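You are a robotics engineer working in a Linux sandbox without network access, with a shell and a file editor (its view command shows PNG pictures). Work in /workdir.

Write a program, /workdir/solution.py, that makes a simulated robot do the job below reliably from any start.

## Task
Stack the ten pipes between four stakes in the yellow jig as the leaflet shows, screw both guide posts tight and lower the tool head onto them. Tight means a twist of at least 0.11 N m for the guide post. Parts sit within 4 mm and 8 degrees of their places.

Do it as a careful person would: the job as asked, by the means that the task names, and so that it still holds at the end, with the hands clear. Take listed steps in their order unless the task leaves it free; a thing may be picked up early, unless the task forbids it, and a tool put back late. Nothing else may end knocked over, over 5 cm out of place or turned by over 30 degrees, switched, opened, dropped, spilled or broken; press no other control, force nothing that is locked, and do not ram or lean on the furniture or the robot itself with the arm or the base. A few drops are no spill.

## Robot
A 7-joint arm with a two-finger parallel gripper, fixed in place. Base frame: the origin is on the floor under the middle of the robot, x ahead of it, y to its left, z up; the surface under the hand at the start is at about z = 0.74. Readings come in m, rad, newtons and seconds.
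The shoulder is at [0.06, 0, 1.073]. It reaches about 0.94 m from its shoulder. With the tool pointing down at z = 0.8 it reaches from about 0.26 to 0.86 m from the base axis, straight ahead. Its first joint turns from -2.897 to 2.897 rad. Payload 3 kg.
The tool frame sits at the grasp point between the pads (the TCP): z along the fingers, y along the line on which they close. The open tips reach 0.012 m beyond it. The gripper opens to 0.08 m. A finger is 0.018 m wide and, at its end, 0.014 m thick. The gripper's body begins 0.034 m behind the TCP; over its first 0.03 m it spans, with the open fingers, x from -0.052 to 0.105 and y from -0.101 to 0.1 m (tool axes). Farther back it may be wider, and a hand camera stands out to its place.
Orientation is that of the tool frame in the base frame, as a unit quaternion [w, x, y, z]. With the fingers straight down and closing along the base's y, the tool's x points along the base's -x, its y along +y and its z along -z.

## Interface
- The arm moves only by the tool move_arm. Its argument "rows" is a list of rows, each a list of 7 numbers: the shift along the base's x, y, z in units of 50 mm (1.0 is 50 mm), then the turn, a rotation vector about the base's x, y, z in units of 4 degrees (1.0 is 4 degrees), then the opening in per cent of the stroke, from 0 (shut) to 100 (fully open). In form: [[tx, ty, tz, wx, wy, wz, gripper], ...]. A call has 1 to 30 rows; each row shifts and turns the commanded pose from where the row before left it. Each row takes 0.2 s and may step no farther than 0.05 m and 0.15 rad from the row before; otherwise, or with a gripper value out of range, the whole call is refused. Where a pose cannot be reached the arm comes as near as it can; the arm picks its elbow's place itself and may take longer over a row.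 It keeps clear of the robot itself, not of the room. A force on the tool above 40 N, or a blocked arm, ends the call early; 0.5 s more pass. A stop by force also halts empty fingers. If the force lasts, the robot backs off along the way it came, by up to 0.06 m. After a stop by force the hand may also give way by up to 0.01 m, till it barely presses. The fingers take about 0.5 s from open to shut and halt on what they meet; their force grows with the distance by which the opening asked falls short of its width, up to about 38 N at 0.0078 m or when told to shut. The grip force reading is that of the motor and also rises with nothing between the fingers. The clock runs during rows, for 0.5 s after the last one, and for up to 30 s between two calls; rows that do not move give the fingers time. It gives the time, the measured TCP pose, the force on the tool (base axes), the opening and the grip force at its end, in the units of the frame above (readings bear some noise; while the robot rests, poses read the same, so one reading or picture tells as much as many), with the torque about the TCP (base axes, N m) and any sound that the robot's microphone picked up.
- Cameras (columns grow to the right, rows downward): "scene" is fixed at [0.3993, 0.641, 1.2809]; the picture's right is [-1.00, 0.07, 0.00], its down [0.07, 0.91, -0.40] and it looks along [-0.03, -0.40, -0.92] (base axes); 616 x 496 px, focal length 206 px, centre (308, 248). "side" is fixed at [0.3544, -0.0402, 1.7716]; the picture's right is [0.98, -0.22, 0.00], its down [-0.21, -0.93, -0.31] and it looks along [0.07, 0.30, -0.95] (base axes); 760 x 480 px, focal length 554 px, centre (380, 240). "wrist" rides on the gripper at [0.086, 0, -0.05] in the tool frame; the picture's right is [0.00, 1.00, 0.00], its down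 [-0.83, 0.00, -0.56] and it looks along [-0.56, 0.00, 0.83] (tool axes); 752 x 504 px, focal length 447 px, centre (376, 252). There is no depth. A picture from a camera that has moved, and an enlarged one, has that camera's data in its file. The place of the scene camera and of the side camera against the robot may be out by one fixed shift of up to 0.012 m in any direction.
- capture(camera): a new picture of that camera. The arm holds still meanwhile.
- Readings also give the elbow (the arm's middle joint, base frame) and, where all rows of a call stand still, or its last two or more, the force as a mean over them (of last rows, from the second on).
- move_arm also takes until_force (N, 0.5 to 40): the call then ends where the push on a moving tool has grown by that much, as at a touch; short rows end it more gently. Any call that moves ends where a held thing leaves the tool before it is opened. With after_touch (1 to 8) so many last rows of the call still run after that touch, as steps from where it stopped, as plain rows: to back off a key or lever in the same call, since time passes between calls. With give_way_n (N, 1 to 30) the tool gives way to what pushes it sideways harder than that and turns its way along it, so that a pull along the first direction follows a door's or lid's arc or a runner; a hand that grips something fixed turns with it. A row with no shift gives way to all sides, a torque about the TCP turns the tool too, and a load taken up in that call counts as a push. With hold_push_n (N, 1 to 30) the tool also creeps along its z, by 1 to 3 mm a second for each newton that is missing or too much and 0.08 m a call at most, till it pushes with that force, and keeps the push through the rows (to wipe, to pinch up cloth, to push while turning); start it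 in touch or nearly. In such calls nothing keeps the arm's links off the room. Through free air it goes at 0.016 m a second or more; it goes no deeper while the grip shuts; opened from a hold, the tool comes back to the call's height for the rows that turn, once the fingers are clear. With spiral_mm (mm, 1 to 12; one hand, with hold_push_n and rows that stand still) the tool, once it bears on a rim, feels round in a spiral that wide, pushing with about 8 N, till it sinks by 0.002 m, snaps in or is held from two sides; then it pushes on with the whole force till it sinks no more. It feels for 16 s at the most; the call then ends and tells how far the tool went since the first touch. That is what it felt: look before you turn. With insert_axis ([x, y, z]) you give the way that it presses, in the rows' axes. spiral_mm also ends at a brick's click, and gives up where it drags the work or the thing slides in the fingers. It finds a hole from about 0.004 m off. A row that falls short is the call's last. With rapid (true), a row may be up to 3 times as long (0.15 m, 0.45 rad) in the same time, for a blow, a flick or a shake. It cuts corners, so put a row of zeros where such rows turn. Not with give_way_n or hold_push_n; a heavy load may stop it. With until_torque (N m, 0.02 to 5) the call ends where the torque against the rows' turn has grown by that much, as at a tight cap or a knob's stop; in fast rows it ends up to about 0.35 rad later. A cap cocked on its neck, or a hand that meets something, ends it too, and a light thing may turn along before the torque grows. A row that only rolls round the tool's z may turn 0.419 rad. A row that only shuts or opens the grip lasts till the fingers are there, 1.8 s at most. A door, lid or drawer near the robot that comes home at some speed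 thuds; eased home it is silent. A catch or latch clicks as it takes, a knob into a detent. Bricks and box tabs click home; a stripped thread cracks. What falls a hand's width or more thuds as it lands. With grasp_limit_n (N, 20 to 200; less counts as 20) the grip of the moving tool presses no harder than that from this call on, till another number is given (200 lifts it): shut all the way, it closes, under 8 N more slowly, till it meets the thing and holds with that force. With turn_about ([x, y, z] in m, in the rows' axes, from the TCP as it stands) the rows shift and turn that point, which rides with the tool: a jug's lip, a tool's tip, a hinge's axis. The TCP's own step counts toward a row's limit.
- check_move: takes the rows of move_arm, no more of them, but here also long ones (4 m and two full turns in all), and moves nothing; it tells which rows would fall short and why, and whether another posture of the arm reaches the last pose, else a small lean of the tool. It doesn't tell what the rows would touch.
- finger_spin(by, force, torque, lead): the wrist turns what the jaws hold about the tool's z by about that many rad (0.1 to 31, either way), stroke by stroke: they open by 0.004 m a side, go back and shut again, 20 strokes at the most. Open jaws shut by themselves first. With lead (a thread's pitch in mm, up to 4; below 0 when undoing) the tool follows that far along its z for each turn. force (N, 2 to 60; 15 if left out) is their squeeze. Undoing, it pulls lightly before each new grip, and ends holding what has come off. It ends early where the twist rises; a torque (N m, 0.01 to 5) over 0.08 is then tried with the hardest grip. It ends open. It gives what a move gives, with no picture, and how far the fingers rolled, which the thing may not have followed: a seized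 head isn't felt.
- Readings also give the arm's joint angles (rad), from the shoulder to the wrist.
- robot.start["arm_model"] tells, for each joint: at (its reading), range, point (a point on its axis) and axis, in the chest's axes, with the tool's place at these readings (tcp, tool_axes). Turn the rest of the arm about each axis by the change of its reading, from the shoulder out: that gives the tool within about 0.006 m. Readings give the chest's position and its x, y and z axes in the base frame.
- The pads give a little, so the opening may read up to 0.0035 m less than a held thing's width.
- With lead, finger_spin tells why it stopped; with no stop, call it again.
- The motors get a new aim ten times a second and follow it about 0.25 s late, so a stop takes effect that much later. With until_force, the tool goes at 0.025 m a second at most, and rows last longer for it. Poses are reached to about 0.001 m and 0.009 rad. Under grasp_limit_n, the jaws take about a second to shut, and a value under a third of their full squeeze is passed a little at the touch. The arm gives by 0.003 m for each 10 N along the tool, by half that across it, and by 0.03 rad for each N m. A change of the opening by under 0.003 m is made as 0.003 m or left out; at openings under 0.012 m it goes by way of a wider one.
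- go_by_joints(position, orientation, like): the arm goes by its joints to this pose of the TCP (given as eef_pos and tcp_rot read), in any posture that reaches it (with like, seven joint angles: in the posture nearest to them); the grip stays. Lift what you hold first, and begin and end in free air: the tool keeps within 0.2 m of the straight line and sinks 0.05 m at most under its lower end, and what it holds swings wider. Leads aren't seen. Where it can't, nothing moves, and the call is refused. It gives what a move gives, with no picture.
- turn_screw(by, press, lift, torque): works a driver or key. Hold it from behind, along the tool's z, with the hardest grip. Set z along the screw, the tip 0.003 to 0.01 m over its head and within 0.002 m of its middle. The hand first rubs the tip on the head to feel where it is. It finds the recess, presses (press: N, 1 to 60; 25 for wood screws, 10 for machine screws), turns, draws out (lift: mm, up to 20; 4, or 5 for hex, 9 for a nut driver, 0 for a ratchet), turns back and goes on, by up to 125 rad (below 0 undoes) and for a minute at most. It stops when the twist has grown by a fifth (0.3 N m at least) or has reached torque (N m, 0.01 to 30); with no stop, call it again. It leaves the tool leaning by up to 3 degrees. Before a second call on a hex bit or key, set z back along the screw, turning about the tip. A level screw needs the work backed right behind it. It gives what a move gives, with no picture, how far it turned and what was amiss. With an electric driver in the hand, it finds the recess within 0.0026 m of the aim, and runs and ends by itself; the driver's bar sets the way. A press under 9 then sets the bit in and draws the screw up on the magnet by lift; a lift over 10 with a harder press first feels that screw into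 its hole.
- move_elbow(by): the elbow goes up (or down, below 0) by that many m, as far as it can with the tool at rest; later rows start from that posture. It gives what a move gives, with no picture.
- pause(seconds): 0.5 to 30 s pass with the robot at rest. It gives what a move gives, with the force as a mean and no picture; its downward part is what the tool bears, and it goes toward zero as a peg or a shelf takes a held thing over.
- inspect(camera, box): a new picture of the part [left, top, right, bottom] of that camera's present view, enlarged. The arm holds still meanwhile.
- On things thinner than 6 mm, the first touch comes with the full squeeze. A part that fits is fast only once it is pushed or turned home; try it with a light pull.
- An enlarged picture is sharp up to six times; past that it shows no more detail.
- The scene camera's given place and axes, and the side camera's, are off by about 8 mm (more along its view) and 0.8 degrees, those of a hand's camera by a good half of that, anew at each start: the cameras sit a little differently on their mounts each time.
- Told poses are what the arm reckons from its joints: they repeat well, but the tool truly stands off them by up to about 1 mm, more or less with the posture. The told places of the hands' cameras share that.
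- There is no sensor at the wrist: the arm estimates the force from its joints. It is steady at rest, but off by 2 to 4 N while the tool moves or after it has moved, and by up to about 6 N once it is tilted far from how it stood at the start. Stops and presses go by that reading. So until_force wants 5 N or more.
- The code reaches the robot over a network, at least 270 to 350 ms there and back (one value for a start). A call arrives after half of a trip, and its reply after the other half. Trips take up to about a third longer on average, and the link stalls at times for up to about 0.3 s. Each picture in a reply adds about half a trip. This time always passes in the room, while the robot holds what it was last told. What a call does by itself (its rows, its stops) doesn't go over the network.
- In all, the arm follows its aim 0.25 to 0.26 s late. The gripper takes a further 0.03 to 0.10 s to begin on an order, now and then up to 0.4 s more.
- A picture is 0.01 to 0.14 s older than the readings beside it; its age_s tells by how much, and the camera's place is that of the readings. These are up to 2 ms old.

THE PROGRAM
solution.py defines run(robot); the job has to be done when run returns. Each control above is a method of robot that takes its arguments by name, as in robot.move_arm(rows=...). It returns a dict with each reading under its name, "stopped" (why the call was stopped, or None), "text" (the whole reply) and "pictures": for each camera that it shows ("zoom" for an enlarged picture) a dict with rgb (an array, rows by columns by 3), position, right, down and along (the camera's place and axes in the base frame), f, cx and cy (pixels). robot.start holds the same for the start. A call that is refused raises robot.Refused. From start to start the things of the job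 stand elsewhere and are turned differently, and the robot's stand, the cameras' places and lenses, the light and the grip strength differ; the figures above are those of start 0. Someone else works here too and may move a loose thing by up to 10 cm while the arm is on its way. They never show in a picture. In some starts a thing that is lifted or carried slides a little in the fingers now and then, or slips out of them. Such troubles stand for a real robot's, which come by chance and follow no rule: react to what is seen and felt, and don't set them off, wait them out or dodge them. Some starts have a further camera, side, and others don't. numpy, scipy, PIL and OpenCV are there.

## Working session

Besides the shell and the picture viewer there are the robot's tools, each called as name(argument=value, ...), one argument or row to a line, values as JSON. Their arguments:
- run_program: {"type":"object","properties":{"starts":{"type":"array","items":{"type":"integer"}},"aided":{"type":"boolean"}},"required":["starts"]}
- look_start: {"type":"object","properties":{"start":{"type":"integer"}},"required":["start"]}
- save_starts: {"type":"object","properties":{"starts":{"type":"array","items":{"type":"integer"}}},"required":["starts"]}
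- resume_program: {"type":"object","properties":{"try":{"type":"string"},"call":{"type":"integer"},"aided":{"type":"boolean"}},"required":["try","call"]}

Start 0 reads:
time: 0.0
eef_pos: [0.293, 0.4576, 1.1009]
tcp_rot: [0.0, 0.001, 1.0, 0.0]
contact_force: [0.0, 0.0, 0.0]
ft_torque: [0.0, 0.0, 0.0]
width: 0.0801
gripper_force: 0.0
joint angles: [1.096, -0.124, 0.003, 2.133, 0.0, 1.131, 1.101]
elbow: [0.0789, 0.038, 1.3972]
chest position: [-0.0003, 0.0001, 1.0731]
chest axes: [[1.0, -0.0002, 0.0], [0.0002, 1.0, 0.0], [0.0, 0.0, 1.0]]
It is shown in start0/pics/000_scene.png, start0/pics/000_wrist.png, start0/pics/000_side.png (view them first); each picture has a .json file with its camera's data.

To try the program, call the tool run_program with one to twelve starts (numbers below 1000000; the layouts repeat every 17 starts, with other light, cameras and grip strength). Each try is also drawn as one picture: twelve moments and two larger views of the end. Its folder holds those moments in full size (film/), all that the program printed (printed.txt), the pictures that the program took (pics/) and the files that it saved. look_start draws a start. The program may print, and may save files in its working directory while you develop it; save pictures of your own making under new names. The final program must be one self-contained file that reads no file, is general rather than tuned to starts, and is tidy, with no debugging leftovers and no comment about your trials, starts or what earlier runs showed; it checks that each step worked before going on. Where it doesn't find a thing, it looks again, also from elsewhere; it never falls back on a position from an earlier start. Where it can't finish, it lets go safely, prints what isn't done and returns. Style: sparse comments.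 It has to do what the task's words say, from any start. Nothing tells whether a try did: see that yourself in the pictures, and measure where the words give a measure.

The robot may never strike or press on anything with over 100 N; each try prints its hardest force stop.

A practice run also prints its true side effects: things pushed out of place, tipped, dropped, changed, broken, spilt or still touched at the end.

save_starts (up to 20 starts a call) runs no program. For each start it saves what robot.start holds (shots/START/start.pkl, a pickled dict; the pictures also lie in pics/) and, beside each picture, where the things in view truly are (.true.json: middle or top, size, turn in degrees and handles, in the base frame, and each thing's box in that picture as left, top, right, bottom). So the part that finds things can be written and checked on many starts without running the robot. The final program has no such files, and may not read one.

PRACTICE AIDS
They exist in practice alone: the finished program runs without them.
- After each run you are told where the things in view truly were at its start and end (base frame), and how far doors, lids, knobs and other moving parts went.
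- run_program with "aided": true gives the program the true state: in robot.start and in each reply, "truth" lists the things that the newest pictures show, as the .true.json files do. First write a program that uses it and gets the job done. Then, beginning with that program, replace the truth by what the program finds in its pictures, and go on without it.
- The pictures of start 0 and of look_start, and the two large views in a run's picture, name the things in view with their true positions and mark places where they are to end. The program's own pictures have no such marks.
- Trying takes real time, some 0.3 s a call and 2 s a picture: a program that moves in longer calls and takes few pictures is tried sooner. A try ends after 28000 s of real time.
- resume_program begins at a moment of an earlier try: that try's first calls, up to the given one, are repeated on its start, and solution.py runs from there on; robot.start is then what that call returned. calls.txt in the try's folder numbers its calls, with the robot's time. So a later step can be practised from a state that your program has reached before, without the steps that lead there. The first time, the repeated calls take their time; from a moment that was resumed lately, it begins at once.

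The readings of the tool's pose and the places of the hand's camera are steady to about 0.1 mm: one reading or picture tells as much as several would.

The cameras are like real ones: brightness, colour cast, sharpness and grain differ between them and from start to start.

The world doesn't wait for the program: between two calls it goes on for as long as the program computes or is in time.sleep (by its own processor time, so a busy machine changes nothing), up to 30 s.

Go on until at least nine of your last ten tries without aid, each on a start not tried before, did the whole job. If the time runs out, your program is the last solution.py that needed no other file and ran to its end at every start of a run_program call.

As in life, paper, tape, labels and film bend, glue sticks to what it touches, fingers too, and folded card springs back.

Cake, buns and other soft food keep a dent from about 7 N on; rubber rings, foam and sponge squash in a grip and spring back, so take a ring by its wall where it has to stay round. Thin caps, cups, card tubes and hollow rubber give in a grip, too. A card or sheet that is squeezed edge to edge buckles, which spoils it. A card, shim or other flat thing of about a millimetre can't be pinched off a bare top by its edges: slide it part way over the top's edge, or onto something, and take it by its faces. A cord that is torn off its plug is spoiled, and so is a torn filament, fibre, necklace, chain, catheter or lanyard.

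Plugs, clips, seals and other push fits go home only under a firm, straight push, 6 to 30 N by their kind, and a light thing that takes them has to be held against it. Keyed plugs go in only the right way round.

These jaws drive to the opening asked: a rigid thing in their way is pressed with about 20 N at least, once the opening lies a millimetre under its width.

```bash
cd /workdir; ls -laR . | head -50; cat start0/pics/*.json; nproc; free -g; python3 -V
```

```text
.:
total 16
drwxr-xr-x  4 agent agent 4096 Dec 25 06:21 .
drwxr-xr-x 22 root  root  4096 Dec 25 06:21 ..
drwxr-xr-x  2 agent agent 4096 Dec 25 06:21 pics
drwxr-xr-x  3 agent agent 4096 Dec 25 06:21 start0

./pics:
total 8
drwxr-xr-x 2 agent agent 4096 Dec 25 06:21 .
drwxr-xr-x 4 agent agent 4096 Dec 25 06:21 ..

./start0:
total 12
drwxr-xr-x 3 agent agent 4096 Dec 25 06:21 .
drwxr-xr-x 4 agent agent 4096 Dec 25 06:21 ..
drwxr-xr-x 2 agent agent 4096 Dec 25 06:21 pics

./start0/pics:
total 1668
drwxr-xr-x 2 agent agent   4096 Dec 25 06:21 .
drwxr-xr-x 3 agent agent   4096 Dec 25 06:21 ..
-rw-r--r-- 1 agent agent    197 Jan  1  1970 000_scene.json
-rw-r--r-- 1 agent agent 498748 Jan  1  1970 000_scene.png
-rw-r--r-- 1 agent agent    199 Jan  1  1970 000_side.json
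-rw-r--r-- 1 agent agent 580179 Jan  1  1970 000_side.png
-rw-r--r-- 1 agent agent    192 Jan  1  1970 000_wrist.json
-rw-r--r-- 1 agent agent 606199 Jan  1  1970 000_wrist.png
{"position": [0.3993, 0.641, 1.2809], "right": [-0.9973, 0.0735, 0.0], "down": [0.0673, 0.9138, -0.4006], "along": [-0.0294, -0.3996, -0.9162], "f": 206.4, "cx": 308.0, "cy": 248.0, "age_s": 0.114}{"position": [0.3544, -0.0402, 1.7716], "right": [0.9752, -0.2213, 0.0], "down": [-0.2104, -0.9269, -0.3109], "along": [0.0688, 0.3032, -0.9504], "f": 554.1, "cx": 380.0, "cy": 240.0, "age_s": 0.094}{"position": [0.207, 0.4577, 1.1517], "right": [0.001, 1.0, -0.0007], "down": [0.827, -0.0004, 0.5622], "along": [0.5622, -0.0012, -0.827], "f": 447.1, "cx": 376.0, "cy": 252.0, "age_s": 0.09}2
               total        used        free      shared  buff/cache   available
Mem:               3           0           3           0           0           3
Swap:              0           0           0
Python 3.13.15
```

View /workdir/start0/pics/000_scene.png

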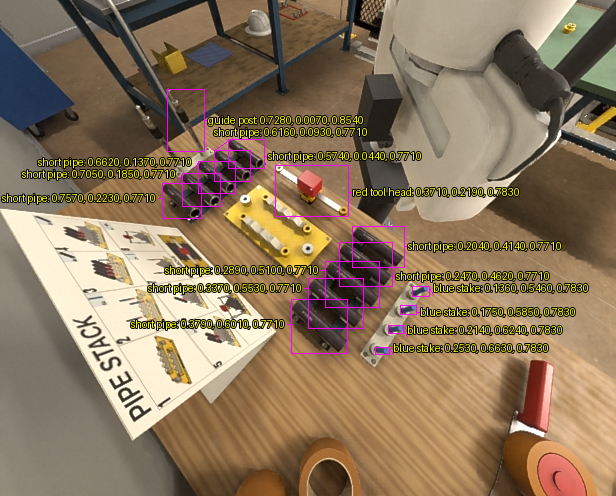

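View /workdir/start0/pics/000_wrist.png

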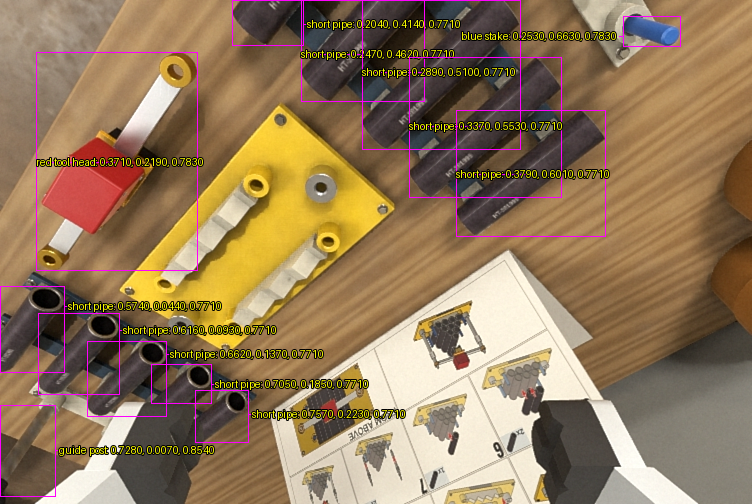

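View /workdir/start0/pics/000_side.png

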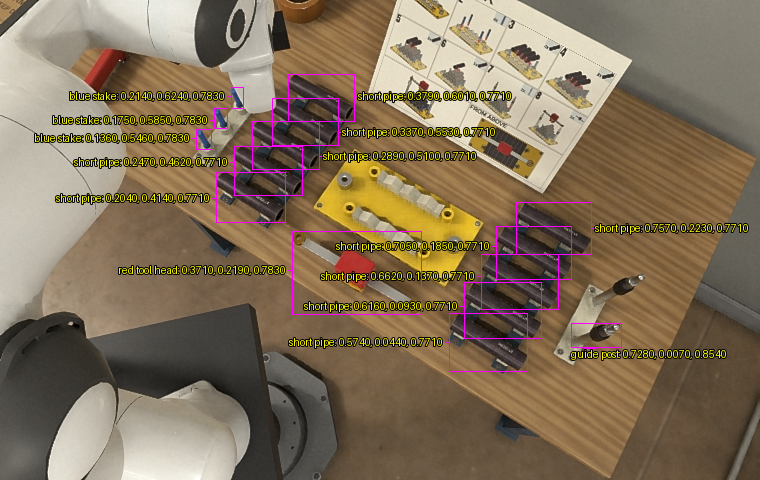

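save_starts(
  starts=[0,1,2,3,4,5,6,7,8,9,10,11,12,13,14,15,16],
)

```text
shots/0: start.pkl, pics/000_scene.true.json, pics/000_wrist.true.json, pics/000_side.true.json
shots/1: start.pkl, pics/000_scene.true.json, pics/000_wrist.true.json, pics/000_side.true.json
shots/2: start.pkl, pics/000_scene.true.json, pics/000_wrist.true.json, pics/000_side.true.json
shots/3: start.pkl, pics/000_scene.true.json, pics/000_wrist.true.json, pics/000_side.true.json
shots/4: start.pkl, pics/000_scene.true.json, pics/000_wrist.true.json, pics/000_side.true.json
shots/5: start.pkl, pics/000_scene.true.json, pics/000_wrist.true.json, pics/000_side.true.json
shots/6: start.pkl, pics/000_scene.true.json, pics/000_wrist.true.json, pics/000_side.true.json
shots/7: start.pkl, pics/000_scene.true.json, pics/000_wrist.true.json, pics/000_side.true.json
shots/8: start.pkl, pics/000_scene.true.json, pics/000_wrist.true.json, pics/000_side.true.json
shots/9: start.pkl, pics/000_scene.true.json, pics/000_wrist.true.json, pics/000_side.true.json
shots/10: start.pkl, pics/000_scene.true.json, pics/000_wrist.true.json, pics/000_side.true.json
shots/11: start.pkl, pics/000_scene.true.json, pics/000_wrist.true.json, pics/000_side.true.json
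shots/12: start.pkl, pics/000_scene.true.json, pics/000_wrist.true.json, pics/000_side.true.json
shots/13: start.pkl, pics/000_scene.true.json, pics/000_wrist.true.json, pics/000_side.true.json
shots/14: start.pkl, pics/000_scene.true.json, pics/000_wrist.true.json, pics/000_side.true.json
shots/15: start.pkl, pics/000_scene.true.json, pics/000_wrist.true.json, pics/000_side.true.json
shots/16: start.pkl, pics/000_scene.true.json, pics/000_wrist.true.json, pics/000_side.true.json
```

```bash
cd /workdir; ls -R shots/0; python3 -c "
import pickle,json
s=pickle.load(open('shots/0/start.pkl','rb'))
for k,v in s.items():
    if k=='pictures':
        for c,p in v.items(): print(c,{a:(b.shape if a=='rgb' else b) for a,b in p.items()})
    else: print(k,repr(v))
"; for c in scene wrist side; do echo $c; cat shots/0/pics/000_$c.true.json; echo; done; pip list 2>/dev/null
```

```text
shots/0:
pics
start.pkl

shots/0/pics:
000_scene.json
000_scene.png
000_scene.true.json
000_side.json
000_side.png
000_side.true.json
000_wrist.json
000_wrist.png
000_wrist.true.json
stopped None
text 'time: 0.0\neef_pos: [0.293, 0.4576, 1.1009]\ntcp_rot: [0.0, 0.001, 1.0, 0.0]\ncontact_force: [0.0, 0.0, 0.0]\nft_torque: [0.0, 0.0, 0.0]\nwidth: 0.0801\ngripper_force: 0.0\njoint angles: [1.096, -0.124, 0.003, 2.133, 0.0, 1.131, 1.101]\nelbow: [0.0789, 0.038, 1.3972]\nchest position: [-0.0003, 0.0001, 1.0731]\nchest axes: [[1.0, -0.0002, 0.0], [0.0002, 1.0, 0.0], [0.0, 0.0, 1.0]]'
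time 0.0
eef_pos [0.293, 0.4576, 1.1009]
tcp_rot [0.0, 0.001, 1.0, 0.0]
contact_force [0.0, 0.0, 0.0]
ft_torque [0.0, 0.0, 0.0]
width 0.0801
gripper_force 0.0
joint angles [1.096, -0.124, 0.003, 2.133, 0.0, 1.131, 1.101]
elbow [0.0789, 0.038, 1.3972]
chest position [-0.0003, 0.0001, 1.0731]
chest axes [[1.0, -0.0002, 0.0], [0.0002, 1.0, 0.0], [0.0, 0.0, 1.0]]
scene {'position': array([0.3993, 0.641 , 1.2809]), 'right': array([-0.9973,  0.0735,  0.    ]), 'down': array([ 0.0673,  0.9138, -0.4006]), 'along': array([-0.0294, -0.3996, -0.9162]), 'f': 206.4, 'cx': 308.0, 'cy': 248.0, 'age_s': 0.114, 'rgb': (496, 616, 3)}
wrist {'position': array([0.207 , 0.4577, 1.1517]), 'right': array([ 1.e-03,  1.e+00, -7.e-04]), 'down': array([ 8.270e-01, -4.000e-04,  5.622e-01]), 'along': array([ 0.5622, -0.0012, -0.827 ]), 'f': 447.1, 'cx': 376.0, 'cy': 252.0, 'age_s': 0.09, 'rgb': (504, 752, 3)}
side {'position': array([ 0.3544, -0.0402,  1.7716]), 'right': array([ 0.9752, -0.2213,  0.    ]), 'down': array([-0.2104, -0.9269, -0.3109]), 'along': array([ 0.0688,  0.3032, -0.9504]), 'f': 554.1, 'cx': 380.0, 'cy': 240.0, 'age_s': 0.094, 'rgb': (480, 760, 3)}
arm_model {'at': [1.09676, -0.12357, 0.00332, 2.13349, -0.00035, 1.13167, 1.10148], 'range': [[-2.86234, 2.86234], [-1.72788, 1.72788], [-2.86234, 2.86234], [0.10472, 3.03687], [-2.86234, 2.86234], [-0.57596, 3.12414], [-3.64774, 2.07694]], 'point': [[0.06, 0.0, 0.0], [0.06, 0.0, 0.0], [0.0422, -0.0346, 0.3136], [0.0794, 0.0383, 0.3238], [0.2529, 0.3793, 0.2351], [0.2529, 0.3793, 0.2351], [0.2929, 0.4577, 0.1281]], 'axis': [[0.0, 0.0, 1.0], [-0.8897, 0.4565, 0.0], [-0.0562, -0.1096, 0.9924], [-0.8912, 0.4535, -0.0004], [0.4106, 0.8066, -0.4252], [-0.8913, 0.4534, -0.0007], [0.0006, -0.0004, -1.0]], 'slides': [False, False, False, False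, False, False, False], 'tcp': [0.2929, 0.4577, 0.0281], 'tool_axes': [[-1.0, 0.0012, -0.0006], [0.0012, 1.0, -0.0004], [0.0006, -0.0004, -1.0]]}
scene
{"time_s": 0.0, "things": [{"name": "short pipe", "centre": [0.204, 0.414, 0.771], "size": [0.034, 0.14, 0.034], "yaw": 45.0, "tilt": 0, "foot_top_z": [0.755, 0.788], "box": [352, 226, 404, 267]}, {"name": "short pipe", "centre": [0.574, 0.044, 0.771], "size": [0.034, 0.14, 0.034], "yaw": 45.0, "tilt": 0, "foot_top_z": [0.755, 0.788], "box": [228, 139, 264, 168]}, {"name": "short pipe", "centre": [0.247, 0.462, 0.771], "size": [0.034, 0.14, 0.034], "yaw": 45.0, "tilt": 0, "foot_top_z": [0.755, 0.788], "box": [339, 242, 392, 286]}, {"name": "short pipe", "centre": [0.616, 0.093, 0.771], "size": [0.034, 0.14, 0.034], "yaw": 45.0, "tilt": 0, "foot_top_z": [0.755, 0.788], "box": [214, 150, 250, 181]}, {"name": "short pipe", "centre": [0.289, 0.51, 0.771], "size": [0.034, 0.14, 0.034], "yaw": 45.0, "tilt": 0, "foot_top_z": [0.755, 0.788], "box": [325, 261, 379, 307]}, {"name": "short pipe", "centre": [0.662, 0.137, 0.771], "size": [0.034, 0.14, 0.034], "yaw": 45.0, "tilt": 0, "foot_top_z": [0.755, 0.788], "box": [198, 161, 235, 193]}, {"name": "short pipe", "centre": [0.337, 0.553, 0.771], "size": [0.034, 0.14, 0.034], "yaw": 45.0, "tilt": 0, "foot_top_z": [0.755, 0.788], "box": [308, 278, 363, 328]}, {"name": "short pipe", "centre": [0.705, 0.185, 0.771], "size": [0.034, 0.14, 0.034], "yaw": 45.0, "tilt": 0, "foot_top_z": [0.755, 0.788], "box": [182, 173, 220, 206]}, {"name": "short pipe", "centre": [0.379, 0.601, 0.771], "size": [0.034, 0.14, 0.034], "yaw": 45.0, "tilt": 0, "foot_top_z": [0.755, 0.788], "box": [291, 299, 347, 353]}, {"name": "short pipe", "centre": [0.757, 0.223, 0.771], "size": [0.034, 0.14, 0.034], "yaw":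 45.0, "tilt": 0, "foot_top_z": [0.755, 0.788], "box": [162, 183, 201, 218]}, {"name": "blue stake", "centre": [0.136, 0.546, 0.783], "size": [0.012, 0.012, 0.075], "yaw": -45.0, "tilt": 0, "foot_top_z": [0.746, 0.821], "box": [412, 286, 429, 296]}, {"name": "blue stake", "centre": [0.175, 0.585, 0.783], "size": [0.012, 0.012, 0.075], "yaw": -45.0, "tilt": 0, "foot_top_z": [0.746, 0.821], "box": [400, 305, 416, 314]}, {"name": "blue stake", "centre": [0.214, 0.624, 0.783], "size": [0.012, 0.012, 0.075], "yaw": -45.0, "tilt": 0, "foot_top_z": [0.746, 0.821], "box": [388, 325, 403, 333]}, {"name": "blue stake", "centre": [0.253, 0.663, 0.783], "size": [0.012, 0.012, 0.075], "yaw": -45.0, "tilt": 0, "foot_top_z": [0.746, 0.821], "box": [375, 347, 389, 354]}, {"name": "red tool head", "centre": [0.371, 0.219, 0.783], "size": [0.272, 0.05, 0.087], "yaw": -44.0, "tilt": 0, "foot_top_z": [0.74, 0.827], "box": [275, 165, 348, 216]}, {"name": "guide post", "centre": [0.728, 0.007, 0.854], "size": [0.024, 0.024, 0.199], "yaw": -45.0, "tilt": 0, "foot_top_z": [0.754, 0.953], "box": [167, 89, 204, 151]}]}
wrist
{"time_s": 0.0, "things": [{"name": "short pipe", "centre": [0.204, 0.414, 0.771], "size": [0.034, 0.14, 0.034], "yaw": 45.0, "tilt": 0, "foot_top_z": [0.755, 0.788], "box": [232, 0, 303, 45]}, {"name": "short pipe", "centre": [0.574, 0.044, 0.771], "size": [0.034, 0.14, 0.034], "yaw": 45.0, "tilt": 0, "foot_top_z": [0.755, 0.788], "box": [0, 286, 64, 372]}, {"name": "short pipe", "centre": [0.247, 0.462, 0.771], "size": [0.034, 0.14, 0.034], "yaw": 45.0, "tilt": 0, "foot_top_z": [0.755, 0.788], "box": [301, 0, 424, 101]}, {"name": "short pipe", "centre": [0.616, 0.093, 0.771], "size": [0.034, 0.14, 0.034], "yaw": 45.0, "tilt": 0, "foot_top_z": [0.755, 0.788], "box": [38, 313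, 119, 394]}, {"name": "short pipe", "centre": [0.289, 0.51, 0.771], "size": [0.034, 0.14, 0.034], "yaw": 45.0, "tilt": 0, "foot_top_z": [0.755, 0.788], "box": [362, 0, 520, 149]}, {"name": "short pipe", "centre": [0.662, 0.137, 0.771], "size": [0.034, 0.14, 0.034], "yaw": 45.0, "tilt": 0, "foot_top_z": [0.755, 0.788], "box": [87, 341, 166, 416]}, {"name": "short pipe", "centre": [0.337, 0.553, 0.771], "size": [0.034, 0.14, 0.034], "yaw": 45.0, "tilt": 0, "foot_top_z": [0.755, 0.788], "box": [409, 57, 561, 197]}, {"name": "short pipe", "centre": [0.705, 0.185, 0.771], "size": [0.034, 0.14, 0.034], "yaw": 45.0, "tilt": 0, "foot_top_z": [0.755, 0.788], "box": [151, 364, 211, 403]}, {"name": "short pipe", "centre": [0.379, 0.601, 0.771], "size": [0.034, 0.14, 0.034], "yaw": 45.0, "tilt": 0, "foot_top_z": [0.755, 0.788], "box": [456, 110, 605, 236]}, {"name": "short pipe", "centre": [0.757, 0.223, 0.771], "size": [0.034, 0.14, 0.034], "yaw": 45.0, "tilt": 0, "foot_top_z": [0.755, 0.788], "box": [195, 390, 248, 442]}, {"name": "blue stake", "centre": [0.136, 0.546, 0.783], "size": [0.012, 0.012, 0.075], "yaw": -45.0, "tilt": 0, "foot_top_z": [0.746, 0.821]}, {"name": "blue stake", "centre": [0.175, 0.585, 0.783], "size": [0.012, 0.012, 0.075], "yaw": -45.0, "tilt": 0, "foot_top_z": [0.746, 0.821]}, {"name": "blue stake", "centre": [0.214, 0.624, 0.783], "size": [0.012, 0.012, 0.075], "yaw": -45.0, "tilt": 0, "foot_top_z": [0.746, 0.821]}, {"name": "blue stake", "centre": [0.253, 0.663, 0.783], "size": [0.012, 0.012, 0.075], "yaw": -45.0, "tilt": 0, "foot_top_z": [0.746, 0.821], "box": [623, 16, 680, 46]}, {"name": "red tool head", "centre": [0.371, 0.219, 0.783], "size": [0.272, 0.05, 0.087], "yaw": -44.0, "tilt": 0, "foot_top_z": [0.74, 0.827], "box": [36, 52, 197, 270]}, {"name":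 "guide post", "centre": [0.728, 0.007, 0.854], "size": [0.024, 0.024, 0.199], "yaw": -45.0, "tilt": 0, "foot_top_z": [0.754, 0.953], "box": [0, 405, 55, 496]}]}
side
{"time_s": 0.0, "things": [{"name": "short pipe", "centre": [0.204, 0.414, 0.771], "size": [0.034, 0.14, 0.034], "yaw": 45.0, "tilt": 0, "foot_top_z": [0.755, 0.788], "box": [216, 172, 285, 222]}, {"name": "short pipe", "centre": [0.574, 0.044, 0.771], "size": [0.034, 0.14, 0.034], "yaw": 45.0, "tilt": 0, "foot_top_z": [0.755, 0.788], "box": [449, 313, 527, 371]}, {"name": "short pipe", "centre": [0.247, 0.462, 0.771], "size": [0.034, 0.14, 0.034], "yaw": 45.0, "tilt": 0, "foot_top_z": [0.755, 0.788], "box": [234, 146, 302, 195]}, {"name": "short pipe", "centre": [0.616, 0.093, 0.771], "size": [0.034, 0.14, 0.034], "yaw": 45.0, "tilt": 0, "foot_top_z": [0.755, 0.788], "box": [464, 282, 541, 338]}, {"name": "short pipe", "centre": [0.289, 0.51, 0.771], "size": [0.034, 0.14, 0.034], "yaw": 45.0, "tilt": 0, "foot_top_z": [0.755, 0.788], "box": [252, 121, 319, 169]}, {"name": "short pipe", "centre": [0.662, 0.137, 0.771], "size": [0.034, 0.14, 0.034], "yaw": 45.0, "tilt": 0, "foot_top_z": [0.755, 0.788], "box": [481, 254, 558, 309]}, {"name": "short pipe", "centre": [0.337, 0.553, 0.771], "size": [0.034, 0.14, 0.034], "yaw": 45.0, "tilt": 0, "foot_top_z": [0.755, 0.788], "box": [272, 98, 338, 145]}, {"name": "short pipe", "centre": [0.705, 0.185, 0.771], "size": [0.034, 0.14, 0.034], "yaw": 45.0, "tilt": 0, "foot_top_z": [0.755, 0.788], "box": [496, 226, 571, 279]}, {"name": "short pipe", "centre": [0.379, 0.601, 0.771], "size": [0.034, 0.14, 0.034], "yaw": 45.0, "tilt": 0, "foot_top_z": [0.755, 0.788], "box": [288, 74, 354, 121]}, {"name": "short pipe", "centre": [0.757, 0.223, 0.771], "size": [0.034, 0.14, 0.034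], "yaw": 45.0, "tilt": 0, "foot_top_z": [0.755, 0.788], "box": [516, 202, 591, 254]}, {"name": "blue stake", "centre": [0.136, 0.546, 0.783], "size": [0.012, 0.012, 0.075], "yaw": -45.0, "tilt": 0, "foot_top_z": [0.746, 0.821], "box": [196, 129, 211, 149]}, {"name": "blue stake", "centre": [0.175, 0.585, 0.783], "size": [0.012, 0.012, 0.075], "yaw": -45.0, "tilt": 0, "foot_top_z": [0.746, 0.821], "box": [214, 108, 227, 128]}, {"name": "blue stake", "centre": [0.214, 0.624, 0.783], "size": [0.012, 0.012, 0.075], "yaw": -45.0, "tilt": 0, "foot_top_z": [0.746, 0.821], "box": [231, 87, 243, 108]}, {"name": "blue stake", "centre": [0.253, 0.663, 0.783], "size": [0.012, 0.012, 0.075], "yaw": -45.0, "tilt": 0, "foot_top_z": [0.746, 0.821]}, {"name": "red tool head", "centre": [0.371, 0.219, 0.783], "size": [0.272, 0.05, 0.087], "yaw": -44.0, "tilt": 0, "foot_top_z": [0.74, 0.827], "box": [292, 231, 421, 314]}, {"name": "guide post", "centre": [0.728, 0.007, 0.854], "size": [0.024, 0.024, 0.199], "yaw": -45.0, "tilt": 0, "foot_top_z": [0.754, 0.953], "box": [571, 323, 621, 347]}]}
```

```bash
cd /workdir; mkdir -p v; cat > sheet.py <<'E'
import sys
from PIL import Image, ImageDraw
def sheet(paths,out,cols,scale=1.0):
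    ims=[Image.open(p).convert('RGB') for p in paths]
    w=int(max(i.width for i in ims)*scale);h=int(max(i.height for i in ims)*scale)
    rows=(len(ims)+cols-1)//cols
    S=Image.new('RGB',(w*cols,h*rows))
    for k,(i,p) in enumerate(zip(ims,paths)):
        i=i.resize((int(i.width*scale),int(i.height*scale)),Image.LANCZOS)
        ImageDraw.Draw(i).text((3,3),p[-40:],fill=(0,255,0))
        S.paste(i,((k%cols)*w,(k//cols)*h))
    S.save(out)
if __name__=='__main__':
    sheet(sys.argv[4:],sys.argv[1],int(sys.argv[2]),float(sys.argv[3]))
E
python3 sheet.py v/a.png 3 0.9 $(for i in 0 1 2 3 4 5 6 7 8; do echo shots/$i/pics/000_scene.png; done)
python3 sheet.py v/b.png 3 0.9 $(for i in 9 10 11 12 13 14 15 16; do echo shots/$i/pics/000_scene.png; done)
python3 sheet.py v/c.png 4 0.6 $(for i in $(seq 0 16); do echo shots/$i/pics/000_wrist.png; done)
python3 -c "
import pickle,json,numpy as np
for i in range(17):
    s=pickle.load(open(f'shots/{i}/start.pkl','rb'))
    print(i,s['eef_pos'],s['tcp_rot'],s['joint angles'],s['chest position'],{c:(p['rgb'].shape,p['f'],np.round(p['position'],2).tolist()) for c,p in s['pictures'].items()})
    T={}
    for c in s['pictures']:
        for t in json.load(open(f'shots/{i}/pics/000_{c}.true.json'))['things']:
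            T[(t['name'],tuple(t['centre']))]=t
    for n in ['blue stake','guide post','red tool head']:
        print('   ',n,[(t['centre'],t['yaw']) for k,t in T.items() if k[0]==n], [t['size'] for k,t in T.items() if k[0]==n][:1])
    print('   ',set(k[0] for k in T), [t['size'] for k,t in T.items() if 'pipe' in k[0]][:1],[t['yaw'] for k,t in T.items() if 'pipe' in k[0]])
"
```

```text
0 [0.293, 0.4576, 1.1009] [0.0, 0.001, 1.0, 0.0] [1.096, -0.124, 0.003, 2.133, 0.0, 1.131, 1.101] [-0.0003, 0.0001, 1.0731] {'scene': ((496, 616, 3), 206.4, [0.4, 0.64, 1.28]), 'wrist': ((504, 752, 3), 447.1, [0.21, 0.46, 1.15]), 'side': ((480, 760, 3), 554.1, [0.35, -0.04, 1.77])}
    blue stake [([0.136, 0.546, 0.783], -45.0), ([0.175, 0.585, 0.783], -45.0), ([0.214, 0.624, 0.783], -45.0), ([0.253, 0.663, 0.783], -45.0)] [[0.012, 0.012, 0.075]]
    guide post [([0.728, 0.007, 0.854], -45.0)] [[0.024, 0.024, 0.199]]
    red tool head [([0.371, 0.219, 0.783], -44.0)] [[0.272, 0.05, 0.087]]
    {'blue stake', 'guide post', 'red tool head', 'short pipe'} [[0.034, 0.14, 0.034]] [45.0, 45.0, 45.0, 45.0, 45.0, 45.0, 45.0, 45.0, 45.0, 45.0]
1 [0.0712, 0.4566, 1.063] [0.0, 0.001, 1.0, 0.0] [1.114, -0.286, 0.412, 2.379, 0.131, 1.031, 1.443] [-0.0001, 0.0, 1.0729] {'scene': ((496, 616, 3), 300.2, [0.06, 0.5, 1.44]), 'wrist': ((504, 752, 3), 447.1, [-0.01, 0.46, 1.11]), 'side': ((480, 760, 3), 553.2, [0.37, 0.06, 1.78])}
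    blue stake [([0.207, 0.617, 0.783], -45.0), ([0.246, 0.656, 0.783], -45.0), ([0.285, 0.695, 0.783], -45.0), ([0.324, 0.734, 0.783], -45.0)] [[0.012, 0.012, 0.075]]
    guide post [([0.799, 0.078, 0.854], -45.0)] [[0.024, 0.024, 0.199]]
    red tool head [([0.455, 0.294, 0.783], -49.0)] [[0.272, 0.05, 0.087]]
    {'blue stake', 'guide post', 'red tool head', 'short pipe'} [[0.034, 0.14, 0.034]] [45.0, 45.0, 45.0, 45.0, 45.0, 45.0, 45.0, 45.0, 45.0, 45.0]
2 [0.4626, 0.0487, 1.0706] [0.001, 0.0, 1.0, 0.0] [0.099, -0.433, 0.019, 2.517, 0.009, 1.056, 0.113] [-0.0, 0.0, 1.0729] {'scene': ((496, 616, 3), 240.8, [0.06, 0.49, 1.44]), 'wrist': ((504, 752, 3), 447.1, [0.38, 0.05, 1.12]), 'side': ((480, 760, 3), 599.3, [0.19, 0.22, 1.81])}
    blue stake [([0.065, 0.617, 0.783], -45.0), ([0.104, 0.656, 0.783], -45.0), ([0.143, 0.695, 0.783], -45.0), ([0.182, 0.734, 0.783], -45.0)] [[0.012, 0.012, 0.075]]
    guide post [([0.658, 0.078, 0.854], -45.0)] [[0.024, 0.024, 0.199]]
    red tool head [([0.276, 0.296, 0.783], -50.0)] [[0.272, 0.05, 0.087]]
    {'blue stake', 'guide post', 'red tool head', 'short pipe'} [[0.034, 0.14, 0.034]] [45.0, 45.0, 45.0, 45.0, 45.0, 45.0, 45.0, 45.0, 45.0, 45.0]
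3 [0.1367, 0.4443, 1.1241] [0.0, 0.001, 1.0, 0.0] [1.37, -0.33, 0.026, 2.285, 0.01, 1.187, 1.393] [-0.0001, 0.0, 1.0729] {'scene': ((496, 616, 3), 240.1, [0.4, -0.48, 1.45]), 'wrist': ((504, 752, 3), 447.1, [0.05, 0.44, 1.17]), 'side': ((480, 760, 3), 509.8, [0.31, 0.39, 1.82])}
    blue stake [([0.207, 0.617, 0.783], -45.0), ([0.246, 0.656, 0.783], -45.0), ([0.285, 0.695, 0.783], -45.0), ([0.324, 0.734, 0.783], -45.0)] [[0.012, 0.012, 0.075]]
    guide post [([0.799, 0.078, 0.854], -45.0)] [[0.024, 0.024, 0.199]]
    red tool head [([0.447, 0.276, 0.783], -40.0)] [[0.272, 0.05, 0.087]]
    {'blue stake', 'guide post', 'red tool head', 'short pipe'} [[0.034, 0.14, 0.034]] [45.0, 45.0, 45.0, 45.0, 45.0, 45.0, 45.0, 45.0, 45.0, 45.0]
4 [0.1958, 0.4453, 1.0248] [0.001, -0.001, 1.0, 0.001] [1.262, -0.188, 0.012, 2.41, 0.002, 0.918, 1.272] [-0.0001, 0.0, 1.073] {'scene': ((496, 616, 3), 309.5, [0.4, -0.63, 1.45]), 'wrist': ((504, 752, 3), 447.1, [0.11, 0.45, 1.08]), 'side': ((480, 760, 3), 580.1, [0.34, 0.17, 1.81])}
    blue stake [([0.172, 0.582, 0.783], -45.0), ([0.21, 0.62, 0.783], -45.0), ([0.249, 0.659, 0.783], -45.0), ([0.288, 0.698, 0.783], -45.0)] [[0.012, 0.012, 0.075]]
    guide post [([0.764, 0.042, 0.854], -45.0)] [[0.024, 0.024, 0.199]]
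    red tool head [([0.386, 0.279, 0.783], -45.0)] [[0.272, 0.05, 0.087]]
    {'blue stake', 'guide post', 'red tool head', 'short pipe'} [[0.034, 0.14, 0.034]] [45.0, 45.0, 45.0, 45.0, 45.0, 45.0, 45.0, 45.0, 45.0, 45.0]
5 [0.0448, 0.4284, 1.0956] [0.0, 0.001, 1.0, 0.0] [1.091, -0.428, 0.468, 2.4, 0.208, 1.138, 1.435] [-0.0, 0.0001, 1.0731] {'scene': ((496, 616, 3), 206.4, [0.39, 0.65, 1.44]), 'wrist': ((504, 752, 3), 447.1, [-0.04, 0.43, 1.15]), 'side': ((480, 760, 3), 589.3, [0.33, 0.19, 1.8])}
    blue stake [([0.172, 0.652, 0.783], -45.0), ([0.211, 0.691, 0.783], -45.0), ([0.249, 0.73, 0.783], -45.0), ([0.288, 0.769, 0.783], -45.0)] [[0.012, 0.012, 0.075]]
    guide post [([0.764, 0.113, 0.854], -45.0)] [[0.024, 0.024, 0.199]]
    red tool head [([0.412, 0.288, 0.783], -23.0)] [[0.272, 0.05, 0.087]]
    {'blue stake', 'guide post', 'red tool head', 'short pipe'} [[0.034, 0.14, 0.034]] [45.0, 45.0, 45.0, 45.0, 45.0, 45.0, 45.0, 45.0, 45.0, 45.0]
6 [0.1239, 0.4594, 1.0694] [0.0, 0.001, 1.0, 0.0] [1.316, -0.248, 0.112, 2.347, 0.031, 1.04, 1.408] [0.0001, -0.0001, 1.0732] {'scene': ((496, 616, 3), 262.1, [0.4, 0.64, 1.44]), 'wrist': ((504, 752, 3), 447.1, [0.04, 0.46, 1.12]), 'side': ((480, 760, 3), 400.8, [0.1, 0.5, 1.75])}
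    blue stake [([0.136, 0.617, 0.783], -45.0), ([0.175, 0.656, 0.783], -45.0), ([0.214, 0.695, 0.783], -45.0), ([0.253, 0.734, 0.783], -45.0)] [[0.012, 0.012, 0.075]]
    guide post [([0.728, 0.078, 0.854], -45.0)] [[0.024, 0.024, 0.199]]
    red tool head [([0.395, 0.3, 0.783], -48.0)] [[0.272, 0.05, 0.087]]
    {'blue stake', 'guide post', 'red tool head', 'short pipe'} [[0.034, 0.14, 0.034]] [45.0, 45.0, 45.0, 45.0, 45.0, 45.0, 45.0, 45.0, 45.0, 45.0]
7 [0.4385, 0.2086, 1.0544] [0.0, 0.002, 1.0, 0.0] [0.476, -0.328, 0.026, 2.468, 0.01, 1.002, 0.499] [-0.0, -0.0001, 1.0729] {'scene': ((496, 616, 3), 256.4, [0.06, 0.64, 1.28]), 'wrist': ((504, 752, 3), 447.1, [0.35, 0.21, 1.1]), 'side': ((480, 760, 3), 420.5, [0.56, 0.04, 1.74])}
    blue stake [([0.172, 0.652, 0.783], -45.0), ([0.211, 0.691, 0.783], -45.0), ([0.249, 0.73, 0.783], -45.0), ([0.288, 0.769, 0.783], -45.0)] [[0.012, 0.012, 0.075]]
    guide post [([0.764, 0.113, 0.854], -45.0)] [[0.024, 0.024, 0.199]]
    red tool head [([0.428, 0.324, 0.783], -41.0)] [[0.272, 0.05, 0.087]]
    {'blue stake', 'guide post', 'red tool head', 'short pipe'} [[0.034, 0.14, 0.034]] [45.0, 45.0, 45.0, 45.0, 45.0, 45.0, 45.0, 45.0, 45.0, 45.0]
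8 [0.4474, 0.0926, 1.0821] [0.0, 0.0, 1.0, 0.0] [0.206, -0.468, 0.026, 2.515, 0.014, 1.094, 0.223] [0.0001, -0.0, 1.0731] {'scene': ((496, 616, 3), 226.7, [0.23, 0.49, 1.44]), 'wrist': ((504, 752, 3), 447.1, [0.36, 0.09, 1.13]), 'side': ((480, 760, 3), 404.8, [0.12, 0.42, 1.77])}
    blue stake [([0.101, 0.652, 0.783], -45.0), ([0.14, 0.691, 0.783], -45.0), ([0.179, 0.73, 0.783], -45.0), ([0.217, 0.769, 0.783], -45.0)] [[0.012, 0.012, 0.075]]
    guide post [([0.693, 0.113, 0.854], -45.0)] [[0.024, 0.024, 0.199]]
    red tool head [([0.326, 0.331, 0.783], -49.0)] [[0.272, 0.05, 0.087]]
    {'blue stake', 'guide post', 'red tool head', 'short pipe'} [[0.034, 0.14, 0.034]] [45.0, 45.0, 45.0, 45.0, 45.0, 45.0, 45.0, 45.0, 45.0, 45.0]
9 [0.1065, 0.3867, 1.0642] [0.0, 0.0, 1.0, 0.0] [1.33, -0.482, 0.115, 2.571, 0.061, 1.051, 1.4] [0.0001, -0.0001, 1.0732] {'scene': ((496, 616, 3), 258.3, [0.06, 0.64, 1.28]), 'wrist': ((504, 752, 3), 447.1, [0.02, 0.39, 1.11]), 'side': ((480, 760, 3), 589.4, [0.35, 0.3, 1.8])}
    blue stake [([0.207, 0.617, 0.783], -45.0), ([0.246, 0.656, 0.783], -45.0), ([0.285, 0.695, 0.783], -45.0), ([0.324, 0.734, 0.783], -45.0)] [[0.012, 0.012, 0.075]]
    guide post [([0.799, 0.078, 0.854], -45.0)] [[0.024, 0.024, 0.199]]
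    red tool head [([0.468, 0.297, 0.783], 148.0)] [[0.272, 0.05, 0.087]]
    {'blue stake', 'guide post', 'red tool head', 'short pipe'} [[0.034, 0.14, 0.034]] [45.0, 45.0, 45.0, 45.0, 45.0, 45.0, 45.0, 45.0, 45.0, 45.0]
10 [0.41, 0.2478, 1.041] [0.0, 0.0, 1.0, 0.0] [0.609, -0.321, 0.007, 2.498, 0.003, 0.965, 0.614] [-0.0001, 0.0, 1.0729] {'scene': ((496, 616, 3), 260.8, [0.4, 0.64, 1.44]), 'wrist': ((504, 752, 3), 447.1, [0.32, 0.25, 1.09]), 'side': ((480, 760, 3), 392.4, [0.34, 0.3, 1.82])}
    blue stake [([0.066, 0.688, 0.783], -45.0), ([0.104, 0.727, 0.783], -45.0), ([0.143, 0.765, 0.783], -45.0), ([0.182, 0.804, 0.783], -45.0)] [[0.012, 0.012, 0.075]]
    guide post [([0.658, 0.148, 0.854], -45.0)] [[0.024, 0.024, 0.199]]
    red tool head [([0.31, 0.332, 0.783], -43.0)] [[0.272, 0.05, 0.087]]
    {'blue stake', 'guide post', 'red tool head', 'short pipe'} [[0.034, 0.14, 0.034]] [45.0, 45.0, 45.0, 45.0, 45.0, 45.0, 45.0, 45.0, 45.0, 45.0]
11 [0.3482, 0.3147, 1.1235] [0.001, 0.0, 1.0, 0.0] [0.82, -0.407, 0.009, 2.356, 0.003, 1.19, 0.826] [0.0, -0.0, 1.073] {'scene': ((496, 616, 3), 230.1, [0.4, 0.64, 1.44]), 'wrist': ((504, 752, 3), 447.1, [0.26, 0.31, 1.17]), 'side': ((480, 760, 3), 611.6, [0.28, 0.27, 1.81])}
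    blue stake [([0.136, 0.688, 0.783], -45.0), ([0.175, 0.727, 0.783], -45.0), ([0.214, 0.765, 0.783], -45.0), ([0.253, 0.804, 0.783], -45.0)] [[0.012, 0.012, 0.075]]
    guide post [([0.728, 0.148, 0.854], -45.0)] [[0.024, 0.024, 0.199]]
    red tool head [([0.381, 0.361, 0.783], -44.0)] [[0.272, 0.05, 0.087]]
    {'blue stake', 'guide post', 'red tool head', 'short pipe'} [[0.034, 0.14, 0.034]] [45.0, 45.0, 45.0, 45.0, 45.0, 45.0, 45.0, 45.0, 45.0, 45.0]
12 [0.0881, 0.5116, 1.0896] [0.0, 0.0, 1.0, 0.0] [1.243, -0.122, 0.265, 2.157, 0.037, 1.103, 1.489] [0.0001, -0.0001, 1.0731] {'scene': ((496, 616, 3), 298.5, [0.22, -0.48, 1.45]), 'wrist': ((504, 752, 3), 447.1, [0.0, 0.51, 1.14]), 'side': ((480, 760, 3), 659.4, [0.39, -0.01, 2.14])}
    blue stake [([0.242, 0.652, 0.783], -45.0), ([0.281, 0.691, 0.783], -45.0), ([0.32, 0.73, 0.783], -45.0), ([0.359, 0.769, 0.783], -45.0)] [[0.012, 0.012, 0.075]]
    guide post [([0.834, 0.113, 0.854], -45.0)] [[0.024, 0.024, 0.199]]
    red tool head [([0.515, 0.333, 0.783], 176.0)] [[0.272, 0.05, 0.087]]
    {'blue stake', 'guide post', 'red tool head', 'short pipe'} [[0.034, 0.14, 0.034]] [45.0, 45.0, 45.0, 45.0, 45.0, 45.0, 45.0, 45.0, 45.0, 45.0]
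13 [0.449, 0.0448, 1.0566] [0.0, 0.0, 1.0, 0.0] [0.112, -0.463, 0.002, 2.58, 0.002, 1.025, 0.113] [0.0001, -0.0, 1.073] {'scene': ((496, 616, 3), 225.9, [0.23, 0.49, 1.44]), 'wrist': ((504, 752, 3), 447.1, [0.36, 0.04, 1.11]), 'side': ((480, 760, 3), 521.0, [0.3, 0.34, 1.81])}
    blue stake [([0.136, 0.688, 0.783], -45.0), ([0.175, 0.727, 0.783], -45.0), ([0.214, 0.765, 0.783], -45.0), ([0.253, 0.804, 0.783], -45.0)] [[0.012, 0.012, 0.075]]
    guide post [([0.728, 0.148, 0.854], -45.0)] [[0.024, 0.024, 0.199]]
    red tool head [([0.384, 0.321, 0.783], -47.0)] [[0.272, 0.05, 0.087]]
    {'blue stake', 'guide post', 'red tool head', 'short pipe'} [[0.034, 0.14, 0.034]] [45.0, 45.0, 45.0, 45.0, 45.0, 45.0, 45.0, 45.0, 45.0, 45.0]
14 [0.4062, -0.0476, 1.0314] [0.0, 0.0, 1.0, 0.0] [-0.122, -0.579, -0.014, 2.738, -0.009, 0.983, -0.129] [0.0001, -0.0, 1.073] {'scene': ((496, 616, 3), 218.0, [0.4, 0.64, 1.44]), 'wrist': ((504, 752, 3), 447.1, [0.32, -0.05, 1.08]), 'side': ((480, 760, 3), 592.2, [0.35, 0.21, 1.81])}
    blue stake [([0.207, 0.617, 0.783], -45.0), ([0.246, 0.656, 0.783], -45.0), ([0.285, 0.695, 0.783], -45.0), ([0.324, 0.734, 0.783], -45.0)] [[0.012, 0.012, 0.075]]
    guide post [([0.799, 0.078, 0.854], -45.0)] [[0.024, 0.024, 0.199]]
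    red tool head [([0.46, 0.273, 0.783], -51.0)] [[0.272, 0.05, 0.087]]
    {'blue stake', 'guide post', 'red tool head', 'short pipe'} [[0.034, 0.14, 0.034]] [45.0, 45.0, 45.0, 45.0, 45.0, 45.0, 45.0, 45.0, 45.0, 45.0]
15 [0.0521, 0.42, 1.0752] [0.0, 0.0, 1.0, 0.0] [1.129, -0.429, 0.428, 2.463, 0.197, 1.08, 1.428] [-0.0, -0.0001, 1.0731] {'scene': ((496, 616, 3), 206.4, [0.4, 0.65, 1.44]), 'wrist': ((504, 752, 3), 447.1, [-0.03, 0.42, 1.13]), 'side': ((480, 760, 3), 614.6, [0.23, 0.18, 1.78])}
    blue stake [([0.101, 0.652, 0.783], -45.0), ([0.14, 0.691, 0.783], -45.0), ([0.179, 0.73, 0.783], -45.0), ([0.217, 0.769, 0.783], -45.0)] [[0.012, 0.012, 0.075]]
    guide post [([0.693, 0.113, 0.854], -45.0)] [[0.024, 0.024, 0.199]]
    red tool head [([0.354, 0.284, 0.783], -48.0)] [[0.272, 0.05, 0.087]]
    {'blue stake', 'guide post', 'red tool head', 'short pipe'} [[0.034, 0.14, 0.034]] [45.0, 45.0, 45.0, 45.0, 45.0, 45.0, 45.0, 45.0, 45.0, 45.0]
16 [0.4397, 0.278, 1.0352] [0.0, 0.0, 1.0, 0.0] [0.632, -0.187, 0.002, 2.379, 0.0, 0.948, 0.632] [0.0003, 0.0001, 1.073] {'scene': ((496, 616, 3), 247.8, [0.4, 0.64, 1.44]), 'wrist': ((504, 752, 3), 447.1, [0.35, 0.28, 1.09]), 'side': ((480, 760, 3), 659.4, [0.04, 0.18, 2.09])}
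    blue stake [([0.136, 0.617, 0.783], -45.0), ([0.175, 0.656, 0.783], -45.0), ([0.214, 0.695, 0.783], -45.0), ([0.253, 0.734, 0.783], -45.0)] [[0.012, 0.012, 0.075]]
    guide post [([0.728, 0.078, 0.854], -45.0)] [[0.024, 0.024, 0.199]]
    red tool head [([0.404, 0.312, 0.783], 144.0)] [[0.272, 0.05, 0.087]]
    {'blue stake', 'guide post', 'red tool head', 'short pipe'} [[0.034, 0.14, 0.034]] [45.0, 45.0, 45.0, 45.0, 45.0, 45.0, 45.0, 45.0, 45.0, 45.0]
```

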